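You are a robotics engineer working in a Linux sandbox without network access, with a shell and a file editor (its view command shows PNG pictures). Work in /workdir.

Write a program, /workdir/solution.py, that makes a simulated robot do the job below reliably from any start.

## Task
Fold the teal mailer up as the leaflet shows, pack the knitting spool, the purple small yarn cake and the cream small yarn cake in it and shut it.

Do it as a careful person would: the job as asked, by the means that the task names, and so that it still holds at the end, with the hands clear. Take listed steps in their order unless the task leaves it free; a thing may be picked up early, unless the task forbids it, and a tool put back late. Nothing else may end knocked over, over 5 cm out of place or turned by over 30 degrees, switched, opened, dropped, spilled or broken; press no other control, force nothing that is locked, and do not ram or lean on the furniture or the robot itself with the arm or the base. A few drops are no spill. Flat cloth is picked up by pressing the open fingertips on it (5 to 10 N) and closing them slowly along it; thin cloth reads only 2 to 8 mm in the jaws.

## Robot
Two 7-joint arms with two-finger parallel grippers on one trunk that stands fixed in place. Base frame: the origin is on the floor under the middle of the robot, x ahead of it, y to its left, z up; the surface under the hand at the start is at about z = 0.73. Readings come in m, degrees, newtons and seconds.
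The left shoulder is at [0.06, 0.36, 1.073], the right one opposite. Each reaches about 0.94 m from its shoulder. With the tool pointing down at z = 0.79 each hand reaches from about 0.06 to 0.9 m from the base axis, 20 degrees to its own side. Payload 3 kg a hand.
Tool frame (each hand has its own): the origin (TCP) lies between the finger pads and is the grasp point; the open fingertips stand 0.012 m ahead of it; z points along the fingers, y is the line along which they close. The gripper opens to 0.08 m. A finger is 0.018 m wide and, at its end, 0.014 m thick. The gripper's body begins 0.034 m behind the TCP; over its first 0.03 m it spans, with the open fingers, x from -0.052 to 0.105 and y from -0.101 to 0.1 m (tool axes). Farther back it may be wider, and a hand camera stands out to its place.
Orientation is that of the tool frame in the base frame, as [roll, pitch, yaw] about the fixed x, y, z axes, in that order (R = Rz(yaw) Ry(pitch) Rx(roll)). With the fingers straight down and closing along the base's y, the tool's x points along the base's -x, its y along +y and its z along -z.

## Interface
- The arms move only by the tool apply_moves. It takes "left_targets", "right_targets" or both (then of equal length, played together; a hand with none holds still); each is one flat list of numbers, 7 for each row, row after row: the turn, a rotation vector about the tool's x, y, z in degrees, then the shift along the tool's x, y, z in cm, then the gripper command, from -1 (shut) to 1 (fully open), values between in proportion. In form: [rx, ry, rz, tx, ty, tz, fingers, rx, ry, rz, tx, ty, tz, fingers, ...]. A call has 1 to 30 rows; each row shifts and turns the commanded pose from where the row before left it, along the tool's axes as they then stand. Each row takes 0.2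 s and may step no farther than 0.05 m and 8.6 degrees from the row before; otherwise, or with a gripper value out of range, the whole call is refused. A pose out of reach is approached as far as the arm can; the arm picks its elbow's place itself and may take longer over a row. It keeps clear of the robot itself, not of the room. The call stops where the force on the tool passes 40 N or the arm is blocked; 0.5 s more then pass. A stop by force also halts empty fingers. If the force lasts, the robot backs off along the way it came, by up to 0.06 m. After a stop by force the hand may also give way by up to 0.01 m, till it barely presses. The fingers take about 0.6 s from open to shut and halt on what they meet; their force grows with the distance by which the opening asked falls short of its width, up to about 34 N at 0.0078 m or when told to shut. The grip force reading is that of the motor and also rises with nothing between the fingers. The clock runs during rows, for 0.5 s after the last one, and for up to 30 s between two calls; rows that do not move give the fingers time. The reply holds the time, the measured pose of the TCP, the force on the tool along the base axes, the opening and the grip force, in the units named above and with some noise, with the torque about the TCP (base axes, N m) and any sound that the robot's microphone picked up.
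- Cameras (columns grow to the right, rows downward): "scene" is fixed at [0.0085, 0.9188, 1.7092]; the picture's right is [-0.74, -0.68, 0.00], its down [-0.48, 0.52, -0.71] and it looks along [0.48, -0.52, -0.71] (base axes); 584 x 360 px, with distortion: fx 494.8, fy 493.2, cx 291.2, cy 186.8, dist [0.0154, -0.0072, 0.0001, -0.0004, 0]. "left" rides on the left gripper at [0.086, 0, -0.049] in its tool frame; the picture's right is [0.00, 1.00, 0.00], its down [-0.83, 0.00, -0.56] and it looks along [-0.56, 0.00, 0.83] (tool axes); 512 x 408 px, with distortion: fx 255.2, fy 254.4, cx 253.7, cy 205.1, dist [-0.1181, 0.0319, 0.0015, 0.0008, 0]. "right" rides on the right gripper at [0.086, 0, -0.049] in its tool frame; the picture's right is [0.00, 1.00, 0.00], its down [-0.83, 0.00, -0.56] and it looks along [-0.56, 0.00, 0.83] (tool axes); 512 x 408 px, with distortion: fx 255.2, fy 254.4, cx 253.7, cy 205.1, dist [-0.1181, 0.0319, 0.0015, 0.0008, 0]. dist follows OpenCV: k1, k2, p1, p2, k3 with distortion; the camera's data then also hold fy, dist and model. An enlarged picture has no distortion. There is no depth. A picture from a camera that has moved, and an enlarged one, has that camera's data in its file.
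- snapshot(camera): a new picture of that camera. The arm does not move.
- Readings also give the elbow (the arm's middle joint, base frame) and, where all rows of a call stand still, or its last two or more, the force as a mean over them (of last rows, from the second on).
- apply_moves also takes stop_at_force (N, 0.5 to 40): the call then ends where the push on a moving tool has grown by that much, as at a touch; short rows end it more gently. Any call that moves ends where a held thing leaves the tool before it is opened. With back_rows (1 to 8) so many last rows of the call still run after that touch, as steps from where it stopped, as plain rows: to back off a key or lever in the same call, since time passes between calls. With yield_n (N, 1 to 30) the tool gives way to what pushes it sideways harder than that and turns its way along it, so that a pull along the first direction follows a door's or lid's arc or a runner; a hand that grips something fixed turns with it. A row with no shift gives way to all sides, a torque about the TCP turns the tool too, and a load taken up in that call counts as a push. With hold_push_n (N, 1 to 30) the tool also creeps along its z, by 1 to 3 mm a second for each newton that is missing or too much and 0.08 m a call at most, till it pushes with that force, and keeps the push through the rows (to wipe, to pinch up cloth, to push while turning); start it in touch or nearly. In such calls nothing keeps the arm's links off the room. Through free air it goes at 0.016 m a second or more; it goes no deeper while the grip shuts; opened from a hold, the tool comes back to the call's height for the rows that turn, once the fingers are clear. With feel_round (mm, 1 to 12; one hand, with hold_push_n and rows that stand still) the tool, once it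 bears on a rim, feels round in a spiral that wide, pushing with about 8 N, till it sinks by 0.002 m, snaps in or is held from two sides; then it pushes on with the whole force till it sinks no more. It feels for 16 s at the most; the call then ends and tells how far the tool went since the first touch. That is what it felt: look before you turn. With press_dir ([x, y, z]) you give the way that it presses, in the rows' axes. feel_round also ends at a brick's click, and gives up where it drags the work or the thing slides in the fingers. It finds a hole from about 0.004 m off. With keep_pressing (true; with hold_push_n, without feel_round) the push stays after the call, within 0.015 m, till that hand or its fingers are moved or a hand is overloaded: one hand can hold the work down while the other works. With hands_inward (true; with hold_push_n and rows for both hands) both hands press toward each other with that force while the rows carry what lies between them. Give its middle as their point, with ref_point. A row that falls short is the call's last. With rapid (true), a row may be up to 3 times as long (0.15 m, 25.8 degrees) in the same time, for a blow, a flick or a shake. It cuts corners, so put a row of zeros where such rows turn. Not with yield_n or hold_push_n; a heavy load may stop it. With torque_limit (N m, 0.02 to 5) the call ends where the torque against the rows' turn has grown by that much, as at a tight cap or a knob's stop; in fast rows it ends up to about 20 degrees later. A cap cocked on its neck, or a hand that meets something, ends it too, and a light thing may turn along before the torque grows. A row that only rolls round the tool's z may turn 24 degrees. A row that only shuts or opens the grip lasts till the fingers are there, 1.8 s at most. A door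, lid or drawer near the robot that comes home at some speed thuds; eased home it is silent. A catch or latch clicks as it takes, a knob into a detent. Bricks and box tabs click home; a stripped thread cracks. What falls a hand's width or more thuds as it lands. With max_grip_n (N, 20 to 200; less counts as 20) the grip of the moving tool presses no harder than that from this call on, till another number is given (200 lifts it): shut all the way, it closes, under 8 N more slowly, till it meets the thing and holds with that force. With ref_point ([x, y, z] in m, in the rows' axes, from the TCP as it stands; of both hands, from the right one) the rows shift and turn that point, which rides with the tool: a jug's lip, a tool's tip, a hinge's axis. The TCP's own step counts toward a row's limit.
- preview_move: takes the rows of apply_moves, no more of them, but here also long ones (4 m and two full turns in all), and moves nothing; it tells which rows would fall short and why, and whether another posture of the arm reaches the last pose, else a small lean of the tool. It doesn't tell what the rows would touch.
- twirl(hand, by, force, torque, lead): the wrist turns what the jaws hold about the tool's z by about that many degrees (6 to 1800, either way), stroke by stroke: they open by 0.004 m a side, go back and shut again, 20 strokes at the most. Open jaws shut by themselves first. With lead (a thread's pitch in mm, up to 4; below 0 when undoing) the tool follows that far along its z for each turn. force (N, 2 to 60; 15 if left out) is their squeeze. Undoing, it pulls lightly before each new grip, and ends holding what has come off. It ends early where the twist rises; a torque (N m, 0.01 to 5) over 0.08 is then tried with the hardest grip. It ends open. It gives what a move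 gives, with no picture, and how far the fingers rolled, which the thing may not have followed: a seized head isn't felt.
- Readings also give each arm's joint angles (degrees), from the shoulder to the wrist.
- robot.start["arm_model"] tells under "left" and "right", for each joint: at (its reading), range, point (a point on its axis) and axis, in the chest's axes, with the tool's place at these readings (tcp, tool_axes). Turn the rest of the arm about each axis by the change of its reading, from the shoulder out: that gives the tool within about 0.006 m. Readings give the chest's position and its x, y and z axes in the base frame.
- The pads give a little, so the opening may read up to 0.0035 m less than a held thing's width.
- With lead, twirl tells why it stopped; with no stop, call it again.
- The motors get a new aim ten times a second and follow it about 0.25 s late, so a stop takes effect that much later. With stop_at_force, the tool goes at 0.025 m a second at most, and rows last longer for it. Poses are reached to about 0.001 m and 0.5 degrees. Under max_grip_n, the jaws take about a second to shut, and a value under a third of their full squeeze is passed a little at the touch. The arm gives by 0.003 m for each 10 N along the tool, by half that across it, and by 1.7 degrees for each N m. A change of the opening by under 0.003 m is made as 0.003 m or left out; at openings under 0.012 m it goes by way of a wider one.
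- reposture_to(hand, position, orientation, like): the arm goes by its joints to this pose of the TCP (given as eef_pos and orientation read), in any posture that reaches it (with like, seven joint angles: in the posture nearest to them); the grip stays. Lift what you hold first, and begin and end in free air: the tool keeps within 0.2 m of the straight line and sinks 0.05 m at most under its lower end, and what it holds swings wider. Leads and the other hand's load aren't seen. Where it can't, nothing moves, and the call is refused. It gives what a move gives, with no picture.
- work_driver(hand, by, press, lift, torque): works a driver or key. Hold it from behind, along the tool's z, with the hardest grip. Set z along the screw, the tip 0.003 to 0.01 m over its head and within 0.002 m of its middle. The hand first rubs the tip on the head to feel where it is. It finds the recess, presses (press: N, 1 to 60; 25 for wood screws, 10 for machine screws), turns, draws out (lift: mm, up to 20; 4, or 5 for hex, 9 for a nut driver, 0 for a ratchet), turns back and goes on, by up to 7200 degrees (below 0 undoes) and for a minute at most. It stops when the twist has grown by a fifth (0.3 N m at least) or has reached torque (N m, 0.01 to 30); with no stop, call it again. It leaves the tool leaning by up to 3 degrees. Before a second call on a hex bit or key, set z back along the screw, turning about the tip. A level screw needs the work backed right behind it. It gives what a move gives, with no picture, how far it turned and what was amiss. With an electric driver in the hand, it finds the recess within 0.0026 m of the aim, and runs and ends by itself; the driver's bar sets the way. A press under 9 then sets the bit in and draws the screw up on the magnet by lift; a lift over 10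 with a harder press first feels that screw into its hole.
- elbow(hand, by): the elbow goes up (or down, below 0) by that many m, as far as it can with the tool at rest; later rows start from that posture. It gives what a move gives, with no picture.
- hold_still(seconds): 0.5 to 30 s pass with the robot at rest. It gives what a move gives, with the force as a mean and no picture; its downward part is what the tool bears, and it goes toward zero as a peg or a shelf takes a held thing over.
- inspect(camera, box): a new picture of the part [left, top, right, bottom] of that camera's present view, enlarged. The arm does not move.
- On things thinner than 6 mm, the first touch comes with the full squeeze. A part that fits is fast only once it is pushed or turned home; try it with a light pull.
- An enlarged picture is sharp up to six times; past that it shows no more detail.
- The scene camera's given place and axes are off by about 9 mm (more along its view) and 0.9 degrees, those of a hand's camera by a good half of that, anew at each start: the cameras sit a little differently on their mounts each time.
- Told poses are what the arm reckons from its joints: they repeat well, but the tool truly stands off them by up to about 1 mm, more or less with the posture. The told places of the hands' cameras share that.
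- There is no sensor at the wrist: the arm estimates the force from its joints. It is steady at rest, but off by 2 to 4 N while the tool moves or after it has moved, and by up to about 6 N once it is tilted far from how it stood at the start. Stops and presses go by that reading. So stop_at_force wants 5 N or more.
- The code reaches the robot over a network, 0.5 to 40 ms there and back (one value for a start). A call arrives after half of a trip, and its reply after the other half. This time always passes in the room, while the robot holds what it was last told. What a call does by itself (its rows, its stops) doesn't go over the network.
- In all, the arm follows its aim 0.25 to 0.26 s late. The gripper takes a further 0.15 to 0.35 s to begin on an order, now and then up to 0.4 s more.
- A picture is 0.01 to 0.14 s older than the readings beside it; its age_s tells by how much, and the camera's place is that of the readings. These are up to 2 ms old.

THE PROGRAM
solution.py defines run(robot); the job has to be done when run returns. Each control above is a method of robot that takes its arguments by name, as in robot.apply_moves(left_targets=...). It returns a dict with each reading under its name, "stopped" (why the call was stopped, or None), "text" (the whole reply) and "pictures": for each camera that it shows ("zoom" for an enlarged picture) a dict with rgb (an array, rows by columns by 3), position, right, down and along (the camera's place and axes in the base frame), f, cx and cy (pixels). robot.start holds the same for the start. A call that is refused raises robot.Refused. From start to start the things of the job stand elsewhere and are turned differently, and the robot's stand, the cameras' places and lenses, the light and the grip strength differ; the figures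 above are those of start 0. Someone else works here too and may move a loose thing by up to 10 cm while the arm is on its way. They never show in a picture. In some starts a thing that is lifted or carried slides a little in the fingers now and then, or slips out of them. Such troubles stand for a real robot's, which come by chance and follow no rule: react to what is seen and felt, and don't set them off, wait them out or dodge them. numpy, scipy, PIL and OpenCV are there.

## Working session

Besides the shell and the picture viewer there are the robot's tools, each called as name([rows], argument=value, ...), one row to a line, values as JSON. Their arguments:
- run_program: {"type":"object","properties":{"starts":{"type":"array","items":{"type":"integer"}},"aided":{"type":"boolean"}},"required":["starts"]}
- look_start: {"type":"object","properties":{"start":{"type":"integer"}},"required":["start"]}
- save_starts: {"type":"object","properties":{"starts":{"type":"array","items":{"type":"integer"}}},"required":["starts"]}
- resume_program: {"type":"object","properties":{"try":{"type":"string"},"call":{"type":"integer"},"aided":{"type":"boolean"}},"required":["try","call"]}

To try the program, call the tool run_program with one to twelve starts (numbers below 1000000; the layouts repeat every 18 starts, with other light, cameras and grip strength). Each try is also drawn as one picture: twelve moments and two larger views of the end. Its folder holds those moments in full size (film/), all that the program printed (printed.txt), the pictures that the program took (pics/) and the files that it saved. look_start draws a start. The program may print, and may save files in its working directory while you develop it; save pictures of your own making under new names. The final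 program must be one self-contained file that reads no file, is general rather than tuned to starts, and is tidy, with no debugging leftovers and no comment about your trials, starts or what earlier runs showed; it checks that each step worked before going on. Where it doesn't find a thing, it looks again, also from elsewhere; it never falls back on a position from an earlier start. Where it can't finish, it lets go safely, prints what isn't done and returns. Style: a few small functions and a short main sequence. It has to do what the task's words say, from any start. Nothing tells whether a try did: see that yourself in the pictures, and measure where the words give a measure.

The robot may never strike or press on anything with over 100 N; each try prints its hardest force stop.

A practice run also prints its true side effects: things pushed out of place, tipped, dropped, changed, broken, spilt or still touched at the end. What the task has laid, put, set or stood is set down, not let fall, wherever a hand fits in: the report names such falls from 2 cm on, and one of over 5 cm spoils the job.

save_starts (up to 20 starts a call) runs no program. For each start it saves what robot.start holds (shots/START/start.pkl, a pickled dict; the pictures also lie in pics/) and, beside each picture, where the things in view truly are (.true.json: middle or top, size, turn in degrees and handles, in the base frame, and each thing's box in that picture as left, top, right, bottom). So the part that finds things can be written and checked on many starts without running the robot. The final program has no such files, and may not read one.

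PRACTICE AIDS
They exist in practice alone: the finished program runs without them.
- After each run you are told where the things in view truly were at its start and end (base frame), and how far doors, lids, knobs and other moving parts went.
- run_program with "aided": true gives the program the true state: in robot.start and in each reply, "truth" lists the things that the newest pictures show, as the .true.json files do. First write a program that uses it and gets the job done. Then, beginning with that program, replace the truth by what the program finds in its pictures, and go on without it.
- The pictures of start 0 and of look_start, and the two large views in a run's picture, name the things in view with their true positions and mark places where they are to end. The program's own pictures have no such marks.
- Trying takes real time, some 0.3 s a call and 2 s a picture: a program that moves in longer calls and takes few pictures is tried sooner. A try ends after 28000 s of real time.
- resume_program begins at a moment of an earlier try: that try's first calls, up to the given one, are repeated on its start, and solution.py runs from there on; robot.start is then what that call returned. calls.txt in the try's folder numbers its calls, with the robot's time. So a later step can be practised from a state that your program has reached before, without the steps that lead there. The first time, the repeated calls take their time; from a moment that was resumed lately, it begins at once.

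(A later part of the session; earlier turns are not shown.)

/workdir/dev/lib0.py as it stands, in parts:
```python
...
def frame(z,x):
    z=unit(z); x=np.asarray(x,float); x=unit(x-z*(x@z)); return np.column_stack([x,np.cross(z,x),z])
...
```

run_program(starts=[198,199,200,201,202,203,204,205,206])

```text
start 198: the program ran to its end; ended at 750 s after 465 calls; force stops 0; side effects: none; picture: runs/096_start198/film.png
truly, at the start (base frame, m): teal mailer middle [0.548, 0.198, 0.731], turned -66.0 degrees; knitting spool middle [0.736, -0.217, 0.751], turned 124.0 degrees; teal mailer inside top [0.552, 0.2, 0.733], turned -66.0 degrees; small yarn cake middle [0.661, -0.253, 0.753], turned -56.0 degrees; small yarn cake middle [0.604, -0.321, 0.753], turned -16.0 degrees; teal mailer back wall middle [0.625, 0.233, 0.731], turned to -0.0 degrees (shut 90.0, open 0.0); wooden tray middle [0.668, -0.263, 0.737], turned 124.0 degrees; teal mailer lid middle [0.7, 0.266, 0.731], turned to -0.0 degrees (shut 90.0, open 0.0); teal mailer left back ear middle [0.577, 0.337, 0.731], turned to 0.0 degrees (shut 90.0, open 0.0); teal mailer left lid wing middle [0.66, 0.36, 0.731], turned to 0.0 degrees (shut 90.0, open 0.0); teal mailer right back ear middle [0.67, 0.127, 0.731], turned to 0.0 degrees (shut 90.0, open 0.0); teal mailer right lid wing middle [0.743, 0.173, 0.731], turned to 0.0 degrees (shut 90.0, open 0.0); teal mailer left outer wall middle [0.499, 0.309, 0.731], turned to -0.0 degrees (shut 90.0, open 0.0); teal mailer tuck flap middle [0.772, 0.298, 0.731], turned to -0.0 degrees (shut 90.0, open 0.0); teal mailer right outer wall middle [0.597, 0.088, 0.731], turned to -0.0 degrees (shut 90.0, open 0.0); teal mailer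 left wall top middle [0.486, 0.337, 0.731], turned to 0.0 degrees (shut 90.0, open 0.0)
truly, at the end (base frame, m): teal mailer right wall top middle [0.607, 0.083, 0.787], turned to 88.5 degrees (shut 90.0, open 0.0); teal mailer left wall top middle [0.569, 0.259, 0.787], turned to 89.9 degrees (shut 90.0, open 0.0); teal mailer right lid wing middle [0.606, 0.091, 0.764], turned to 88.9 degrees (shut 90.0, open 0.0); teal mailer right outer wall middle [0.608, 0.08, 0.759], turned to 89.5 degrees (shut 90.0, open 0.0); teal mailer right inner wall middle [0.606, 0.087, 0.76], turned to 90.8 degrees (shut 90.0, open 0.0); teal mailer left lid wing middle [0.571, 0.252, 0.764], turned to 88.9 degrees (shut 90.0, open 0.0); teal mailer left outer wall middle [0.568, 0.263, 0.759], turned to 89.5 degrees (shut 90.0, open 0.0); teal mailer left inner wall middle [0.57, 0.256, 0.76], turned to 89.4 degrees (shut 90.0, open 0.0); teal mailer lid middle [0.588, 0.171, 0.784], turned to 91.0 degrees (shut 90.0, open 0.0); teal mailer tuck flap middle [0.535, 0.16, 0.758], turned to 88.5 degrees (shut 90.0, open 0.0); teal mailer front wall middle [0.532, 0.159, 0.759], turned to 89.3 degrees (shut 90.0, open 0.0); teal mailer back wall middle [0.643, 0.183, 0.759], turned to 91.1 degrees (shut 90.0, open 0.0); kit box leaflet middle [0.942, 0.324, 0.863], turned -92.0 degrees; red jumper middle [0.916, -0.007, 0.754], its own corners (two of the hem, then the upper outer ends) [[0.929, 0.09, 0.735], [1.004, -0.093, 0.733], [0.941, -0.049, 0.738], [0.861, -0.012, 0.733]], the middle of its top edge [0.982, 0.017, 0.731], 20% lying open; wooden tray middle [0.668, -0.263, 0.737], turned 124.0 degrees
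truly, parts that move: teal mailer back wall turns from 90 (shut) to 0 (open) degrees: -0 at the start, -0.1 to 144.9 on the way, 91.1 at the end; teal mailer lid turns from 90 (shut) to 0 (open) degrees: -0 at the start, -37 to 91.1 on the way, 91 at the end; teal mailer left back ear turns from 90 (shut) to 0 (open) degrees: 0 at the start, -20.2 to 144.4 on the way, 89.5 at the end; teal mailer left lid wing turns from 90 (shut) to 0 (open) degrees: 0 at the start, 0 to 153.9 on the way, 88.9 at the end; teal mailer right back ear turns from 90 (shut) to 0 (open) degrees: 0 at the start, -20.2 to 145.2 on the way, 89.5 at the end; teal mailer right lid wing turns from 90 (shut) to 0 (open) degrees: 0 at the start, 0 to 152.7 on the way, 88.9 at the end; teal mailer left outer wall turns from 90 (shut) to 0 (open) degrees: -0 at the start, -0 to 90.5 on the way, 89.5 at the end; teal mailer tuck flap turns from 90 (shut) to 0 (open) degrees: -0 at the start, -11.2 to 119.2 on the way, 88.5 at the end
The mailer is folded, packed and shut.

start 199: the program ran to its end; ended at 802 s after 515 calls; force stops 0; side effects: none; picture: runs/096_start199/film.png
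truly, at the start (base frame, m): teal mailer middle [0.572, 0.075, 0.731], turned -30.0 degrees; knitting spool middle [0.545, -0.19, 0.751], turned -100.0 degrees; teal mailer inside top [0.574, 0.078, 0.733], turned -30.0 degrees; small yarn cake middle [0.624, -0.214, 0.753], turned 80.0 degrees; small yarn cake middle [0.711, -0.205, 0.753], turned 120.0 degrees; teal mailer lid middle [0.654, 0.219, 0.731], turned to -0.0 degrees (shut 90.0, open 0.0); teal mailer back wall middle [0.614, 0.148, 0.731], turned to -0.0 degrees (shut 90.0, open 0.0); teal mailer tuck flap middle [0.694, 0.288, 0.731], turned to -0.0 degrees (shut 90.0, open 0.0); teal mailer left lid wing middle [0.566, 0.271, 0.731], turned to 0.0 degrees (shut 90.0, open 0.0); teal mailer right lid wing middle [0.744, 0.17, 0.731], turned to 0.0 degrees (shut 90.0, open 0.0); teal mailer left back ear middle [0.513, 0.204, 0.731], turned to 0.0 degrees (shut 90.0, open 0.0); teal mailer right back ear middle [0.712, 0.09, 0.731], turned to 0.0 degrees (shut 90.0, open 0.0); wooden tray middle [0.626, -0.203, 0.737], turned -100.0 degrees; teal mailer left outer wall middle [0.467, 0.135, 0.731], turned to -0.0 degrees (shut 90.0, open 0.0); teal mailer right outer wall middle [0.677, 0.015, 0.731], turned to -0.0 degrees (shut 90.0, open 0.0); teal mailer left wall top middle [0.44, 0.15, 0.731], turned to -0.0 degrees (shut 90.0, open 0.0)
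truly, at the end (base frame, m): teal mailer right wall top middle [0.603, 0.084, 0.787], turned to 88.8 degrees (shut 90.0, open 0.0); teal mailer left wall top middle [0.565, 0.26, 0.787], turned to 90.2 degrees (shut 90.0, open 0.0); teal mailer right lid wing middle [0.601, 0.091, 0.765], turned to 88.8 degrees (shut 90.0, open 0.0); teal mailer right outer wall middle [0.603, 0.08, 0.759], turned to 89.5 degrees (shut 90.0, open 0.0); teal mailer left lid wing middle [0.566, 0.253, 0.765], turned to 87.6 degrees (shut 90.0, open 0.0); teal mailer right inner wall middle [0.602, 0.087, 0.76], turned to 90.5 degrees (shut 90.0, open 0.0); teal mailer left outer wall middle [0.564, 0.263, 0.759], turned to 89.5 degrees (shut 90.0, open 0.0); teal mailer left inner wall middle [0.566, 0.257, 0.759], turned to 90.3 degrees (shut 90.0, open 0.0); teal mailer lid middle [0.584, 0.172, 0.785], turned to 90.1 degrees (shut 90.0, open 0.0); teal mailer tuck flap middle [0.531, 0.161, 0.76], turned to 89.5 degrees (shut 90.0, open 0.0); teal mailer front wall middle [0.528, 0.16, 0.759], turned to 89.3 degrees (shut 90.0, open 0.0); teal mailer back wall middle [0.639, 0.184, 0.759], turned to 91.1 degrees (shut 90.0, open 0.0); wooden tray middle [0.626, -0.203, 0.737], turned -100.0 degrees; kit box leaflet middle [1.001, 0.365, 0.863], turned -90.0 degrees; red jumper middle [0.966, -0.007, 0.754], its own corners (two of the hem, then the upper outer ends) [[0.979, 0.09, 0.735], [1.054, -0.093, 0.733], [0.991, -0.049, 0.738], [0.911, -0.012, 0.733]], the middle of its top edge [1.032, 0.017, 0.731], 20% lying open
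truly, parts that move: teal mailer lid turns from 90 (shut) to 0 (open) degrees: -0 at the start, -36.4 to 90.2 on the way, 90.1 at the end; teal mailer back wall turns from 90 (shut) to 0 (open) degrees: -0 at the start, -0.1 to 144.1 on the way, 91.1 at the end; teal mailer tuck flap turns from 90 (shut) to 0 (open) degrees: -0 at the start, -9.9 to 121.6 on the way, 89.5 at the end; teal mailer left lid wing turns from 90 (shut) to 0 (open) degrees: 0 at the start, -0.2 to 150 on the way, 87.6 at the end; teal mailer right lid wing turns from 90 (shut) to 0 (open) degrees: 0 at the start, -0.5 to 153.3 on the way, 88.8 at the end; teal mailer left back ear turns from 90 (shut) to 0 (open) degrees: 0 at the start, -18.1 to 143.2 on the way, 89.5 at the end; teal mailer right back ear turns from 90 (shut) to 0 (open) degrees: 0 at the start, -18.1 to 147.4 on the way, 89.5 at the end; teal mailer left outer wall turns from 90 (shut) to 0 (open) degrees: -0 at the start, -0 to 90.5 on the way, 89.5 at the end
The mailer is folded, packed and shut.

start 200: the program ran to its end; ended at 759 s after 495 calls; force stops 0; side effects: none; picture: runs/096_start200/film.png
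truly, at the start (base frame, m): teal mailer middle [0.661, 0.243, 0.731], turned -68.0 degrees; knitting spool middle [0.804, -0.107, 0.751], turned 97.0 degrees; teal mailer inside top [0.664, 0.244, 0.733], turned -68.0 degrees; small yarn cake middle [0.721, -0.106, 0.753], turned -83.0 degrees; small yarn cake middle [0.639, -0.14, 0.753], turned -43.0 degrees; teal mailer left front ear middle [0.54, 0.317, 0.731], turned to -0.0 degrees (shut 90.0, open 0.0); teal mailer front wall middle [0.583, 0.211, 0.731], turned to 0.0 degrees (shut 90.0, open 0.0); teal mailer left outer wall middle [0.614, 0.355, 0.731], turned to -0.0 degrees (shut 90.0, open 0.0); teal mailer left wall top middle [0.603, 0.383, 0.731], turned to 0.0 degrees (shut 90.0, open 0.0); teal mailer left inner wall middle [0.591, 0.411, 0.731], turned to 0.0 degrees (shut 90.0, open 0.0); wooden tray middle [0.722, -0.118, 0.737], turned 97.0 degrees; teal mailer left back ear middle [0.693, 0.38, 0.731], turned to 0.0 degrees (shut 90.0, open 0.0); teal mailer right front ear middle [0.628, 0.105, 0.731], turned to -0.0 degrees (shut 90.0, open 0.0); teal mailer back wall middle [0.739, 0.275, 0.731], turned to -0.0 degrees (shut 90.0, open 0.0); teal mailer right outer wall middle [0.707, 0.131, 0.731], turned to -0.0 degrees (shut 90.0, open 0.0); teal mailer right wall top middle [0.719, 0.102, 0.731], turned to 0.0 degrees (shut 90.0, open 0.0)
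truly, at the end (base frame, m): teal mailer right wall top middle [0.624, 0.082, 0.787], turned to 87.9 degrees (shut 90.0, open 0.0); teal mailer left wall top middle [0.585, 0.258, 0.786], turned to 90.7 degrees (shut 90.0, open 0.0); teal mailer right lid wing middle [0.622, 0.09, 0.764], turned to 88.9 degrees (shut 90.0, open 0.0); teal mailer right outer wall middle [0.624, 0.079, 0.759], turned to 89.5 degrees (shut 90.0, open 0.0); teal mailer right inner wall middle [0.623, 0.086, 0.76], turned to 91.4 degrees (shut 90.0, open 0.0); teal mailer left lid wing middle [0.587, 0.251, 0.764], turned to 87.7 degrees (shut 90.0, open 0.0); teal mailer left outer wall middle [0.585, 0.262, 0.759], turned to 89.5 degrees (shut 90.0, open 0.0); teal mailer left inner wall middle [0.586, 0.255, 0.759], turned to 89.6 degrees (shut 90.0, open 0.0); teal mailer lid middle [0.605, 0.17, 0.784], turned to 91.3 degrees (shut 90.0, open 0.0); teal mailer front wall middle [0.549, 0.158, 0.759], turned to 89.4 degrees (shut 90.0, open 0.0); teal mailer tuck flap middle [0.552, 0.159, 0.758], turned to 88.2 degrees (shut 90.0, open 0.0); teal mailer back wall middle [0.659, 0.182, 0.759], turned to 90.9 degrees (shut 90.0, open 0.0); wooden tray middle [0.722, -0.118, 0.737], turned 97.0 degrees
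truly, parts that move: teal mailer left front ear turns from 90 (shut) to 0 (open) degrees: -0 at the start, -21.8 to 152 on the way, 89.5 at the end; teal mailer front wall turns from 90 (shut) to 0 (open) degrees: 0 at the start, 0 to 144.1 on the way, 89.4 at the end; teal mailer left outer wall turns from 90 (shut) to 0 (open) degrees: -0 at the start, -0 to 90.5 on the way, 89.5 at the end; teal mailer left wall top turns from 90 (shut) to 0 (open) degrees: 0 at the start, 0 to 98.7 on the way, 90.7 at the end; teal mailer left inner wall turns from 90 (shut) to 0 (open) degrees: 0 at the start, 0 to 101 on the way, 89.6 at the end; teal mailer left back ear turns from 90 (shut) to 0 (open) degrees: 0 at the start, -19 to 145.5 on the way, 89.5 at the end; teal mailer right front ear turns from 90 (shut) to 0 (open) degrees: -0 at the start, -21.8 to 151.1 on the way, 89.5 at the end; teal mailer back wall turns from 90 (shut) to 0 (open) degrees: -0 at the start, -0.1 to 144.5 on the way, 90.9 at the end
The mailer is folded, packed and shut.

start 201: the program ran to its end; ended at 859 s after 563 calls; force stops 1, the hardest at 40 N; side effects: none; picture: runs/096_start201/film.png
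truly, at the start (base frame, m): teal mailer middle [0.569, 0.21, 0.731], turned -124.0 degrees; knitting spool middle [0.581, -0.121, 0.751], turned -161.0 degrees; teal mailer inside top [0.572, 0.208, 0.733], turned -124.0 degrees; small yarn cake middle [0.597, -0.202, 0.753], turned 19.0 degrees; small yarn cake middle [0.647, -0.275, 0.753], turned 59.0 degrees; teal mailer left outer wall middle [0.636, 0.311, 0.731], turned to -0.0 degrees (shut 90.0, open 0.0); wooden tray middle [0.609, -0.198, 0.737], turned -161.0 degrees; teal mailer left wall top middle [0.653, 0.337, 0.731], turned to 0.0 degrees (shut 90.0, open 0.0); teal mailer left front ear middle [0.564, 0.352, 0.731], turned to -0.0 degrees (shut 90.0, open 0.0); teal mailer left back ear middle [0.702, 0.26, 0.731], turned to 0.0 degrees (shut 90.0, open 0.0); teal mailer left inner wall middle [0.67, 0.362, 0.731], turned to 0.0 degrees (shut 90.0, open 0.0); teal mailer front wall middle [0.5, 0.257, 0.731], turned to 0.0 degrees (shut 90.0, open 0.0); teal mailer back wall middle [0.639, 0.164, 0.731], turned to -0.0 degrees (shut 90.0, open 0.0); teal mailer left lid wing middle [0.765, 0.202, 0.731], turned to 0.0 degrees (shut 90.0, open 0.0); teal mailer lid middle [0.708, 0.118, 0.731], turned to -0.0 degrees (shut 90.0, open 0.0); teal mailer right outer wall middle [0.502, 0.11, 0.731], turned to -0.0 degrees (shut 90.0, open 0.0)
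truly, at the end (base frame, m): teal mailer right wall top middle [0.602, 0.084, 0.787], turned to 87.9 degrees (shut 90.0, open 0.0); teal mailer left wall top middle [0.566, 0.261, 0.786], turned to 90.5 degrees (shut 90.0, open 0.0); teal mailer right lid wing middle [0.6, 0.092, 0.764], turned to 88.9 degrees (shut 90.0, open 0.0); teal mailer right outer wall middle [0.602, 0.081, 0.759], turned to 89.5 degrees (shut 90.0, open 0.0); teal mailer right inner wall middle [0.601, 0.088, 0.76], turned to 91.3 degrees (shut 90.0, open 0.0); teal mailer left lid wing middle [0.568, 0.253, 0.764], turned to 88.2 degrees (shut 90.0, open 0.0); teal mailer left outer wall middle [0.565, 0.264, 0.759], turned to 89.5 degrees (shut 90.0, open 0.0); teal mailer left inner wall middle [0.567, 0.257, 0.759], turned to 89.3 degrees (shut 90.0, open 0.0); teal mailer lid middle [0.584, 0.172, 0.784], turned to 91.0 degrees (shut 90.0, open 0.0); teal mailer tuck flap middle [0.531, 0.162, 0.758], turned to 88.5 degrees (shut 90.0, open 0.0); teal mailer front wall middle [0.528, 0.161, 0.759], turned to 89.3 degrees (shut 90.0, open 0.0); teal mailer back wall middle [0.639, 0.183, 0.759], turned to 91.1 degrees (shut 90.0, open 0.0); wooden tray middle [0.609, -0.198, 0.737], turned -161.0 degrees; red jumper middle [0.916, 0.043, 0.754], its own corners (two of the hem, then the upper outer ends) [[0.929, 0.14, 0.735], [1.004, -0.043, 0.733], [0.941, 0.001, 0.738], [0.861, 0.038, 0.733]], the middle of its top edge [0.982, 0.067, 0.731], 20% lying open; kit box leaflet middle [0.954, 0.433, 0.863], turned -96.0 degrees
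truly, parts that move: teal mailer left outer wall turns from 90 (shut) to 0 (open) degrees: -0 at the start, -0 to 90.5 on the way, 89.5 at the end; teal mailer left wall top turns from 90 (shut) to 0 (open) degrees: 0 at the start, 0 to 98.5 on the way, 90.5 at the end; teal mailer left front ear turns from 90 (shut) to 0 (open) degrees: -0 at the start, -27.9 to 152 on the way, 89.5 at the end; teal mailer left back ear turns from 90 (shut) to 0 (open) degrees: 0 at the start, -19.1 to 145.6 on the way, 89.5 at the end; teal mailer left inner wall turns from 90 (shut) to 0 (open) degrees: 0 at the start, 0 to 106.8 on the way, 89.3 at the end; teal mailer front wall turns from 90 (shut) to 0 (open) degrees: 0 at the start, 0 to 146.6 on the way, 89.3 at the end; teal mailer back wall turns from 90 (shut) to 0 (open) degrees: -0 at the start, -0.1 to 144.5 on the way, 91.1 at the end; teal mailer left lid wing turns from 90 (shut) to 0 (open) degrees: 0 at the start, -0.1 to 152.5 on the way, 88.2 at the end
The mailer is folded, packed and shut.

start 202: the program ran to its end; ended at 831 s after 552 calls; force stops 0; side effects: none; picture: runs/096_start202/film.png
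truly, at the start (base frame, m): teal mailer middle [0.525, 0.085, 0.731], turned -105.0 degrees; knitting spool middle [0.723, -0.333, 0.751], turned 42.0 degrees; teal mailer inside top [0.529, 0.084, 0.733], turned -105.0 degrees; small yarn cake middle [0.677, -0.264, 0.753], turned -138.0 degrees; small yarn cake middle [0.602, -0.217, 0.753], turned -98.0 degrees; teal mailer left back ear middle [0.634, 0.175, 0.731], turned to 0.0 degrees (shut 90.0, open 0.0); teal mailer left wall top middle [0.563, 0.232, 0.731], turned to 0.0 degrees (shut 90.0, open 0.0); teal mailer left outer wall middle [0.555, 0.202, 0.731], turned to -0.0 degrees (shut 90.0, open 0.0); teal mailer left inner wall middle [0.571, 0.262, 0.731], turned to 0.0 degrees (shut 90.0, open 0.0); teal mailer left lid wing middle [0.713, 0.142, 0.731], turned to 0.0 degrees (shut 90.0, open 0.0); wooden tray middle [0.668, -0.272, 0.737], turned 42.0 degrees; teal mailer back wall middle [0.606, 0.064, 0.731], turned to -0.0 degrees (shut 90.0, open 0.0); teal mailer left front ear middle [0.474, 0.217, 0.731], turned to -0.0 degrees (shut 90.0, open 0.0); teal mailer lid middle [0.686, 0.043, 0.731], turned to -0.0 degrees (shut 90.0, open 0.0); teal mailer front wall middle [0.444, 0.106, 0.731], turned to 0.0 degrees (shut 90.0, open 0.0); teal mailer tuck flap middle [0.762, 0.023, 0.731], turned to -0.0 degrees (shut 90.0, open 0.0)
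truly, at the end (base frame, m): teal mailer right wall top middle [0.606, 0.078, 0.787], turned to 88.2 degrees (shut 90.0, open 0.0); teal mailer left wall top middle [0.564, 0.254, 0.786], turned to 90.9 degrees (shut 90.0, open 0.0); teal mailer right lid wing middle [0.604, 0.086, 0.765], turned to 88.8 degrees (shut 90.0, open 0.0); teal mailer right outer wall middle [0.607, 0.075, 0.759], turned to 89.5 degrees (shut 90.0, open 0.0); teal mailer right inner wall middle [0.605, 0.082, 0.76], turned to 91.1 degrees (shut 90.0, open 0.0); teal mailer left lid wing middle [0.565, 0.247, 0.765], turned to 87.6 degrees (shut 90.0, open 0.0); teal mailer left outer wall middle [0.563, 0.257, 0.759], turned to 89.5 degrees (shut 90.0, open 0.0); teal mailer left inner wall middle [0.565, 0.251, 0.759], turned to 89.5 degrees (shut 90.0, open 0.0); teal mailer lid middle [0.586, 0.166, 0.785], turned to 90.1 degrees (shut 90.0, open 0.0); teal mailer tuck flap middle [0.533, 0.153, 0.76], turned to 89.5 degrees (shut 90.0, open 0.0); teal mailer front wall middle [0.53, 0.153, 0.759], turned to 89.3 degrees (shut 90.0, open 0.0); teal mailer back wall middle [0.64, 0.179, 0.759], turned to 91.1 degrees (shut 90.0, open 0.0); kit box leaflet middle [0.934, 0.354, 0.863], turned -77.0 degrees; red jumper middle [0.916, -0.007, 0.754], its own corners (two of the hem, then the upper outer ends) [[0.929, 0.09, 0.735], [1.004, -0.093, 0.733], [0.941, -0.049, 0.738], [0.861, -0.012, 0.733]], the middle of its top edge [0.982, 0.017, 0.731], 20% lying open; wooden tray middle [0.668, -0.272, 0.737], turned 42.0 degrees
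truly, parts that move: teal mailer left back ear turns from 90 (shut) to 0 (open) degrees: 0 at the start, -18.1 to 139.6 on the way, 89.5 at the end; teal mailer left wall top turns from 90 (shut) to 0 (open) degrees: 0 at the start, 0 to 98.3 on the way, 90.9 at the end; teal mailer left outer wall turns from 90 (shut) to 0 (open) degrees: -0 at the start, -0 to 90.5 on the way, 89.5 at the end; teal mailer left inner wall turns from 90 (shut) to 0 (open) degrees: 0 at the start, 0 to 106.8 on the way, 89.5 at the end; teal mailer left lid wing turns from 90 (shut) to 0 (open) degrees: 0 at the start, 0 to 150.2 on the way, 87.6 at the end; teal mailer back wall turns from 90 (shut) to 0 (open) degrees: -0 at the start, -0.1 to 144 on the way, 91.1 at the end; teal mailer left front ear turns from 90 (shut) to 0 (open) degrees: -0 at the start, -23.2 to 152.1 on the way, 89.5 at the end; teal mailer lid turns from 90 (shut) to 0 (open) degrees: -0 at the start, -38.5 to 90.2 on the way, 90.1 at the end
The mailer is folded, packed and shut.

start 203: the program ran to its end; ended at 802 s after 522 calls; force stops 1, the hardest at 40 N; side effects: none; picture: runs/096_start203/film.png
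truly, at the start (base frame, m): teal mailer middle [0.573, 0.131, 0.731], turned -84.0 degrees; knitting spool middle [0.518, -0.199, 0.751], turned -108.0 degrees; teal mailer inside top [0.577, 0.132, 0.733], turned -84.0 degrees; small yarn cake middle [0.593, -0.235, 0.753], turned 72.0 degrees; small yarn cake middle [0.682, -0.238, 0.753], turned 112.0 degrees; wooden tray middle [0.597, -0.223, 0.737], turned -108.0 degrees; teal mailer back wall middle [0.657, 0.14, 0.731], turned to -0.0 degrees (shut 90.0, open 0.0); teal mailer left back ear middle [0.644, 0.254, 0.731], turned to 0.0 degrees (shut 90.0, open 0.0); teal mailer lid middle [0.739, 0.148, 0.731], turned to -0.0 degrees (shut 90.0, open 0.0); teal mailer left outer wall middle [0.561, 0.252, 0.731], turned to -0.0 degrees (shut 90.0, open 0.0); teal mailer right inner wall middle [0.592, -0.05, 0.731], turned to 0.0 degrees (shut 90.0, open 0.0); teal mailer right back ear middle [0.667, 0.026, 0.731], turned to 0.0 degrees (shut 90.0, open 0.0); teal mailer front wall middle [0.49, 0.123, 0.731], turned to 0.0 degrees (shut 90.0, open 0.0); teal mailer left lid wing middle [0.73, 0.25, 0.731], turned to 0.0 degrees (shut 90.0, open 0.0); teal mailer left wall top middle [0.558, 0.282, 0.731], turned to 0.0 degrees (shut 90.0, open 0.0); teal mailer right outer wall middle [0.586, 0.011, 0.731], turned to -0.0 degrees (shut 90.0, open 0.0)
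truly, at the end (base frame, m): teal mailer right wall top middle [0.606, 0.082, 0.787], turned to 88.7 degrees (shut 90.0, open 0.0); teal mailer left wall top middle [0.568, 0.259, 0.786], turned to 91.2 degrees (shut 90.0, open 0.0); teal mailer right lid wing middle [0.604, 0.09, 0.764], turned to 88.9 degrees (shut 90.0, open 0.0); teal mailer right outer wall middle [0.606, 0.079, 0.759], turned to 89.5 degrees (shut 90.0, open 0.0); teal mailer right inner wall middle [0.605, 0.086, 0.76], turned to 90.5 degrees (shut 90.0, open 0.0); teal mailer left lid wing middle [0.57, 0.252, 0.764], turned to 87.6 degrees (shut 90.0, open 0.0); teal mailer left outer wall middle [0.567, 0.262, 0.759], turned to 89.5 degrees (shut 90.0, open 0.0); teal mailer left inner wall middle [0.569, 0.256, 0.759], turned to 89.3 degrees (shut 90.0, open 0.0); teal mailer lid middle [0.587, 0.171, 0.784], turned to 91.0 degrees (shut 90.0, open 0.0); teal mailer tuck flap middle [0.534, 0.159, 0.758], turned to 88.5 degrees (shut 90.0, open 0.0); teal mailer front wall middle [0.531, 0.159, 0.759], turned to 89.3 degrees (shut 90.0, open 0.0); teal mailer back wall middle [0.642, 0.182, 0.759], turned to 91.1 degrees (shut 90.0, open 0.0); wooden tray middle [0.597, -0.223, 0.737], turned -108.0 degrees; kit box leaflet middle [0.967, 0.408, 0.863], turned -87.0 degrees; red jumper middle [0.966, -0.007, 0.754], its own corners (two of the hem, then the upper outer ends) [[0.979, 0.09, 0.735], [1.054, -0.093, 0.733], [0.991, -0.049, 0.738], [0.911, -0.012, 0.733]], the middle of its top edge [1.032, 0.017, 0.731], 20% lying open
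truly, parts that move: teal mailer back wall turns from 90 (shut) to 0 (open) degrees: -0 at the start, -0.1 to 143.4 on the way, 91.1 at the end; teal mailer left back ear turns from 90 (shut) to 0 (open) degrees: 0 at the start, -16.5 to 143.8 on the way, 89.5 at the end; teal mailer lid turns from 90 (shut) to 0 (open) degrees: -0 at the start, -38 to 91.1 on the way, 91 at the end; teal mailer left outer wall turns from 90 (shut) to 0 (open) degrees: -0 at the start, -0 to 90.5 on the way, 89.5 at the end; teal mailer right inner wall turns from 90 (shut) to 0 (open) degrees: 0 at the start, 0 to 119.7 on the way, 90.5 at the end; teal mailer right back ear turns from 90 (shut) to 0 (open) degrees: 0 at the start, -16.5 to 145.2 on the way, 89.5 at the end; teal mailer front wall turns from 90 (shut) to 0 (open) degrees: 0 at the start, 0 to 144.8 on the way, 89.3 at the end; teal mailer left lid wing turns from 90 (shut) to 0 (open) degrees: 0 at the start, 0 to 151.6 on the way, 87.6 at the end
The mailer is folded, packed and shut.

start 204: the program ran to its end; ended at 803 s after 522 calls; force stops 1, the hardest at 40 N; side effects: none; picture: runs/096_start204/film.png
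truly, at the start (base frame, m): teal mailer middle [0.56, 0.161, 0.731], turned -106.0 degrees; knitting spool middle [0.691, -0.181, 0.751], turned 119.0 degrees; teal mailer inside top [0.564, 0.16, 0.733], turned -106.0 degrees; small yarn cake middle [0.614, -0.211, 0.753], turned -61.0 degrees; small yarn cake middle [0.551, -0.273, 0.753], turned -21.0 degrees; teal mailer left front ear middle [0.513, 0.295, 0.731], turned to -0.0 degrees (shut 90.0, open 0.0); teal mailer front wall middle [0.48, 0.185, 0.731], turned to 0.0 degrees (shut 90.0, open 0.0); teal mailer left outer wall middle [0.594, 0.277, 0.731], turned to -0.0 degrees (shut 90.0, open 0.0); teal mailer left wall top middle [0.603, 0.307, 0.731], turned to 0.0 degrees (shut 90.0, open 0.0); wooden tray middle [0.62, -0.222, 0.737], turned 119.0 degrees; teal mailer left inner wall middle [0.612, 0.336, 0.731], turned to 0.0 degrees (shut 90.0, open 0.0); teal mailer left back ear middle [0.672, 0.248, 0.731], turned to 0.0 degrees (shut 90.0, open 0.0); teal mailer back wall middle [0.641, 0.138, 0.731], turned to -0.0 degrees (shut 90.0, open 0.0); teal mailer right front ear middle [0.449, 0.074, 0.731], turned to -0.0 degrees (shut 90.0, open 0.0); teal mailer right outer wall middle [0.527, 0.045, 0.731], turned to -0.0 degrees (shut 90.0, open 0.0); teal mailer left lid wing middle [0.75, 0.212, 0.731], turned to 0.0 degrees (shut 90.0, open 0.0)
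truly, at the end (base frame, m): teal mailer right wall top middle [0.605, 0.081, 0.787], turned to 87.9 degrees (shut 90.0, open 0.0); teal mailer left wall top middle [0.566, 0.257, 0.786], turned to 90.6 degrees (shut 90.0, open 0.0); teal mailer right lid wing middle [0.603, 0.089, 0.764], turned to 89.0 degrees (shut 90.0, open 0.0); teal mailer right outer wall middle [0.606, 0.078, 0.759], turned to 89.5 degrees (shut 90.0, open 0.0); teal mailer left lid wing middle [0.568, 0.25, 0.764], turned to 88.4 degrees (shut 90.0, open 0.0); teal mailer right inner wall middle [0.604, 0.085, 0.76], turned to 91.3 degrees (shut 90.0, open 0.0); teal mailer left outer wall middle [0.565, 0.26, 0.759], turned to 89.5 degrees (shut 90.0, open 0.0); teal mailer left inner wall middle [0.567, 0.254, 0.759], turned to 89.0 degrees (shut 90.0, open 0.0); teal mailer lid middle [0.586, 0.169, 0.785], turned to 90.9 degrees (shut 90.0, open 0.0); teal mailer tuck flap middle [0.533, 0.158, 0.758], turned to 88.6 degrees (shut 90.0, open 0.0); teal mailer front wall middle [0.53, 0.157, 0.759], turned to 89.3 degrees (shut 90.0, open 0.0); teal mailer back wall middle [0.64, 0.181, 0.759], turned to 91.1 degrees (shut 90.0, open 0.0); wooden tray middle [0.62, -0.222, 0.737], turned 119.0 degrees; kit box leaflet middle [0.956, 0.337, 0.863], turned -85.0 degrees; red jumper middle [0.916, -0.007, 0.754], its own corners (two of the hem, then the upper outer ends) [[0.929, 0.09, 0.735], [1.004, -0.093, 0.733], [0.941, -0.049, 0.738], [0.861, -0.012, 0.733]], the middle of its top edge [0.982, 0.017, 0.731], 20% lying open
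truly, parts that move: teal mailer left front ear turns from 90 (shut) to 0 (open) degrees: -0 at the start, -21.3 to 152.1 on the way, 89.5 at the end; teal mailer front wall turns from 90 (shut) to 0 (open) degrees: 0 at the start, 0 to 143.9 on the way, 89.3 at the end; teal mailer left outer wall turns from 90 (shut) to 0 (open) degrees: -0 at the start, -0 to 90.5 on the way, 89.5 at the end; teal mailer left wall top turns from 90 (shut) to 0 (open) degrees: 0 at the start, 0 to 98.9 on the way, 90.6 at the end; teal mailer left inner wall turns from 90 (shut) to 0 (open) degrees: 0 at the start, 0 to 108.2 on the way, 89 at the end; teal mailer left back ear turns from 90 (shut) to 0 (open) degrees: 0 at the start, -21.3 to 146.4 on the way, 89.5 at the end; teal mailer back wall turns from 90 (shut) to 0 (open) degrees: -0 at the start, -0.1 to 145.3 on the way, 91.1 at the end; teal mailer right front ear turns from 90 (shut) to 0 (open) degrees: -0 at the start, -21.3 to 152.3 on the way, 89.5 at the end
The mailer is folded, packed and shut.

start 205: the program ran to its end; ended at 943 s after 633 calls; force stops 1, the hardest at 40 N; side effects: none; picture: runs/096_start205/film.png
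truly, at the start (base frame, m): teal mailer middle [0.579, 0.201, 0.731], turned 40.0 degrees; knitting spool middle [0.632, -0.165, 0.751], turned 155.0 degrees; teal mailer inside top [0.576, 0.204, 0.733], turned 40.0 degrees; small yarn cake middle [0.587, -0.235, 0.753], turned -25.0 degrees; small yarn cake middle [0.572, -0.322, 0.753], turned 15.0 degrees; teal mailer front wall middle [0.633, 0.137, 0.731], turned to 0.0 degrees (shut 90.0, open 0.0); teal mailer right front ear middle [0.72, 0.212, 0.731], turned to -0.0 degrees (shut 90.0, open 0.0); teal mailer right outer wall middle [0.671, 0.279, 0.731], turned to -0.0 degrees (shut 90.0, open 0.0); teal mailer right wall top middle [0.694, 0.299, 0.731], turned to 0.0 degrees (shut 90.0, open 0.0); teal mailer back wall middle [0.524, 0.265, 0.731], turned to -0.0 degrees (shut 90.0, open 0.0); teal mailer right inner wall middle [0.717, 0.319, 0.731], turned to 0.0 degrees (shut 90.0, open 0.0); teal mailer right back ear middle [0.612, 0.338, 0.731], turned to 0.0 degrees (shut 90.0, open 0.0); wooden tray middle [0.598, -0.24, 0.737], turned 155.0 degrees; teal mailer left front ear middle [0.545, 0.063, 0.731], turned to -0.0 degrees (shut 90.0, open 0.0); teal mailer left outer wall middle [0.486, 0.122, 0.731], turned to -0.0 degrees (shut 90.0, open 0.0); teal mailer left wall top middle [0.463, 0.102, 0.731], turned to 0.0 degrees (shut 90.0, open 0.0)
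truly, at the end (base frame, m): teal mailer right wall top middle [0.604, 0.084, 0.787], turned to 88.9 degrees (shut 90.0, open 0.0); teal mailer left wall top middle [0.566, 0.261, 0.787], turned to 90.5 degrees (shut 90.0, open 0.0); teal mailer right lid wing middle [0.602, 0.092, 0.764], turned to 88.9 degrees (shut 90.0, open 0.0); teal mailer right outer wall middle [0.604, 0.081, 0.759], turned to 89.5 degrees (shut 90.0, open 0.0); teal mailer right inner wall middle [0.603, 0.088, 0.76], turned to 90.3 degrees (shut 90.0, open 0.0); teal mailer left lid wing middle [0.567, 0.253, 0.764], turned to 88.2 degrees (shut 90.0, open 0.0); teal mailer left outer wall middle [0.565, 0.264, 0.759], turned to 89.5 degrees (shut 90.0, open 0.0); teal mailer left inner wall middle [0.566, 0.257, 0.759], turned to 89.4 degrees (shut 90.0, open 0.0); teal mailer lid middle [0.585, 0.173, 0.784], turned to 90.9 degrees (shut 90.0, open 0.0); teal mailer tuck flap middle [0.532, 0.161, 0.758], turned to 88.6 degrees (shut 90.0, open 0.0); teal mailer front wall middle [0.529, 0.16, 0.759], turned to 89.3 degrees (shut 90.0, open 0.0); teal mailer back wall middle [0.639, 0.184, 0.759], turned to 91.1 degrees (shut 90.0, open 0.0); wooden tray middle [0.598, -0.24, 0.737], turned 155.0 degrees; kit box leaflet middle [0.995, 0.33, 0.863], turned -74.0 degrees; red jumper middle [0.966, -0.007, 0.754], its own corners (two of the hem, then the upper outer ends) [[0.979, 0.09, 0.735], [1.054, -0.093, 0.733], [0.991, -0.049, 0.738], [0.911, -0.012, 0.733]], the middle of its top edge [1.032, 0.017, 0.731], 20% lying open
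truly, parts that move: teal mailer front wall turns from 90 (shut) to 0 (open) degrees: 0 at the start, 0 to 144.2 on the way, 89.3 at the end; teal mailer right front ear turns from 90 (shut) to 0 (open) degrees: -0 at the start, -22.2 to 151.1 on the way, 89.5 at the end; teal mailer right outer wall turns from 90 (shut) to 0 (open) degrees: -0 at the start, -4.3 to 90.5 on the way, 89.5 at the end; teal mailer right wall top turns from 90 (shut) to 0 (open) degrees: 0 at the start, -0.2 to 90.1 on the way, 88.9 at the end; teal mailer back wall turns from 90 (shut) to 0 (open) degrees: -0 at the start, -0.1 to 145.3 on the way, 91.1 at the end; teal mailer right inner wall turns from 90 (shut) to 0 (open) degrees: 0 at the start, 0 to 111.1 on the way, 90.3 at the end; teal mailer right back ear turns from 90 (shut) to 0 (open) degrees: 0 at the start, -21.4 to 147.1 on the way, 89.5 at the end; teal mailer left front ear turns from 90 (shut) to 0 (open) degrees: -0 at the start, -22.2 to 152.3 on the way, 89.5 at the end
The mailer is folded, packed and shut.

start 206: the program ran to its end; ended at 761 s after 490 calls; force stops 0; side effects: none; picture: runs/096_start206/film.png
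truly, at the start (base frame, m): teal mailer middle [0.608, 0.213, 0.731], turned -73.0 degrees; knitting spool middle [0.652, -0.098, 0.751], turned -143.0 degrees; teal mailer inside top [0.612, 0.215, 0.733], turned -73.0 degrees; small yarn cake middle [0.693, -0.17, 0.753], turned 37.0 degrees; small yarn cake middle [0.764, -0.223, 0.753], turned 77.0 degrees; teal mailer front wall middle [0.528, 0.189, 0.731], turned to 0.0 degrees (shut 90.0, open 0.0); teal mailer left front ear middle [0.496, 0.299, 0.731], turned to -0.0 degrees (shut 90.0, open 0.0); teal mailer left outer wall middle [0.573, 0.329, 0.731], turned to -0.0 degrees (shut 90.0, open 0.0); teal mailer left wall top middle [0.564, 0.359, 0.731], turned to 0.0 degrees (shut 90.0, open 0.0); teal mailer right front ear middle [0.562, 0.08, 0.731], turned to -0.0 degrees (shut 90.0, open 0.0); teal mailer left inner wall middle [0.556, 0.388, 0.731], turned to 0.0 degrees (shut 90.0, open 0.0); teal mailer back wall middle [0.689, 0.238, 0.731], turned to -0.0 degrees (shut 90.0, open 0.0); teal mailer right outer wall middle [0.643, 0.098, 0.731], turned to -0.0 degrees (shut 90.0, open 0.0); teal mailer left back ear middle [0.654, 0.347, 0.731], turned to 0.0 degrees (shut 90.0, open 0.0); teal mailer right wall top middle [0.652, 0.068, 0.731], turned to 0.0 degrees (shut 90.0, open 0.0); teal mailer right back ear middle [0.721, 0.128, 0.731], turned to 0.0 degrees (shut 90.0, open 0.0)
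truly, at the end (base frame, m): teal mailer right wall top middle [0.605, 0.084, 0.787], turned to 87.9 degrees (shut 90.0, open 0.0); teal mailer left wall top middle [0.566, 0.26, 0.787], turned to 89.6 degrees (shut 90.0, open 0.0); teal mailer right lid wing middle [0.603, 0.092, 0.766], turned to 89.0 degrees (shut 90.0, open 0.0); teal mailer right outer wall middle [0.606, 0.081, 0.759], turned to 89.5 degrees (shut 90.0, open 0.0); teal mailer right inner wall middle [0.604, 0.088, 0.76], turned to 91.4 degrees (shut 90.0, open 0.0); teal mailer left lid wing middle [0.567, 0.253, 0.766], turned to 89.1 degrees (shut 90.0, open 0.0); teal mailer left outer wall middle [0.565, 0.264, 0.759], turned to 89.5 degrees (shut 90.0, open 0.0); teal mailer left inner wall middle [0.567, 0.257, 0.76], turned to 89.6 degrees (shut 90.0, open 0.0); teal mailer lid middle [0.586, 0.172, 0.786], turned to 89.5 degrees (shut 90.0, open 0.0); teal mailer tuck flap middle [0.533, 0.161, 0.761], turned to 90.0 degrees (shut 90.0, open 0.0); teal mailer front wall middle [0.53, 0.16, 0.759], turned to 89.2 degrees (shut 90.0, open 0.0); teal mailer back wall middle [0.64, 0.184, 0.759], turned to 91.1 degrees (shut 90.0, open 0.0); wooden tray middle [0.703, -0.163, 0.737], turned -143.0 degrees; kit box leaflet middle [0.976, 0.397, 0.863], turned -84.0 degrees; red jumper middle [0.966, 0.043, 0.754], its own corners (two of the hem, then the upper outer ends) [[0.979, 0.14, 0.735], [1.054, -0.043, 0.733], [0.991, 0.001, 0.738], [0.911, 0.038, 0.733]], the middle of its top edge [1.032, 0.067, 0.731], 20% lying open
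truly, parts that move: teal mailer front wall turns from 90 (shut) to 0 (open) degrees: 0 at the start, 0 to 143.9 on the way, 89.2 at the end; teal mailer left front ear turns from 90 (shut) to 0 (open) degrees: -0 at the start, -21.2 to 151.9 on the way, 89.5 at the end; teal mailer left outer wall turns from 90 (shut) to 0 (open) degrees: -0 at the start, -0 to 90.4 on the way, 89.5 at the end; teal mailer left wall top turns from 90 (shut) to 0 (open) degrees: 0 at the start, 0 to 98.3 on the way, 89.6 at the end; teal mailer right front ear turns from 90 (shut) to 0 (open) degrees: -0 at the start, -21.2 to 151.1 on the way, 89.5 at the end; teal mailer left inner wall turns from 90 (shut) to 0 (open) degrees: 0 at the start, 0 to 107.5 on the way, 89.6 at the end; teal mailer back wall turns from 90 (shut) to 0 (open) degrees: -0 at the start, -0.1 to 143.8 on the way, 91.1 at the end; teal mailer right outer wall turns from 90 (shut) to 0 (open) degrees: -0 at the start, -5 to 90.5 on the way, 89.5 at the end
The mailer is folded, packed and shut.
```

```bash
cd /workdir && md5sum solution.py dev/final_096.py && ls runs | tail -12 && ls runs/096_start198 runs/096_start198/film runs/096_start198/pics | head -120
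```

```text
d5007cfbcf8b2e0a5c6f44c61cb4587f  solution.py
d5007cfbcf8b2e0a5c6f44c61cb4587f  dev/final_096.py
094_start60
094_start86
095_start77
096_start198
096_start199
096_start200
096_start201
096_start202
096_start203
096_start204
096_start205
096_start206
runs/096_start198:
calls.txt
film
film.png
pics
printed.txt
solution.py

runs/096_start198/film:
00_0s.png
01_25s.png
02_65s.png
03_93s.png
04_143s.png
05_181s.png
06_255s.png
07_319s.png
08_439s.png
09_545s.png
10_712s.png
11_750s.png

runs/096_start198/pics:
000_left.json
000_left.png
000_right.json
000_right.png
000_scene.json
000_scene.png
002_left.json
002_left.png
004_left.json
004_left.png
005_right.json
005_right.png
008_left.json
008_left.png
009_right.json
009_right.png
011_left.json
011_left.png
012_right.json
012_right.png
030_left.json
030_left.png
031_right.json
031_right.png
047_left.json
047_left.png
048_right.json
048_right.png
078_left.json
078_left.png
079_right.json
079_right.png
104_left.json
104_left.png
105_right.json
105_right.png
132_left.json
132_left.png
133_right.json
133_right.png
158_left.json
158_left.png
159_right.json
159_right.png
177_left.json
177_left.png
178_right.json
178_right.png
201_left.json
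201_left.png
202_right.json
202_right.png
225_left.json
225_left.png
226_right.json
226_right.png
266_left.json
266_left.png
267_right.json
267_right.png
304_left.json
304_left.png
305_right.json
305_right.png
322_left.json
322_left.png
323_right.json
323_right.png
326_right.json
326_right.png
329_right.json
329_right.png
346_left.json
346_left.png
347_right.json
347_right.png
350_right.json
350_right.png
352_right.json
352_right.png
369_left.json
369_left.png
370_right.json
370_right.png
373_right.json
373_right.png
375_right.json
375_right.png
390_left.json
390_left.png
391_right.json
391_right.png
415_left.json
415_left.png
416_right.json
416_right.png
442_left.json
```

```bash
cd /workdir && cat runs/096_start198/printed.txt; ls runs/096_start198/pics | tail -20; cat > dev/packed.py <<'EOF'
"""Montage: for each run, the hand pictures taken after the packing, and the last film frame."""
import sys, glob, os, re
import cv2, numpy as np
rows=[]
for d in sys.argv[2:]:
    calls=open(d+'/calls.txt').read().splitlines()
    L=sorted(glob.glob(d+'/pics/*_left.png')); R=sorted(glob.glob(d+'/pics/*_right.png'))
    F=sorted(glob.glob(d+'/film/*.png'))
    ims=[]
    for f in (L[-4],L[-3],L[-2],L[-1],F[-1]):
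        im=cv2.imread(f); h=260
        im=cv2.resize(im,(int(im.shape[1]*h/im.shape[0]),h),interpolation=cv2.INTER_AREA)
        cv2.putText(im,os.path.basename(d)[4:]+' '+os.path.basename(f)[:-4],(4,16),0,0.5,(0,0,255),1)
        ims.append(im)
    rows.append(np.hstack(ims))
w=max(r.shape[1] for r in rows)
cv2.imwrite(sys.argv[1],np.vstack([np.pad(r,((0,0),(0,w-r.shape[1]),(0,0))) for r in rows]))
EOF
python dev/packed.py /tmp/p1.png runs/096_start198 runs/096_start199 runs/096_start200 runs/096_start201 runs/096_start202
python dev/packed.py /tmp/p2.png runs/096_start203 runs/096_start204 runs/096_start205 runs/096_start206
```

```text
The mailer is folded, packed and shut.
390_left.json
390_left.png
391_right.json
391_right.png
415_left.json
415_left.png
416_right.json
416_right.png
442_left.json
442_left.png
443_right.json
443_right.png
481_left.json
481_left.png
482_right.json
482_right.png
513_left.json
513_left.png
514_right.json
514_right.png
```

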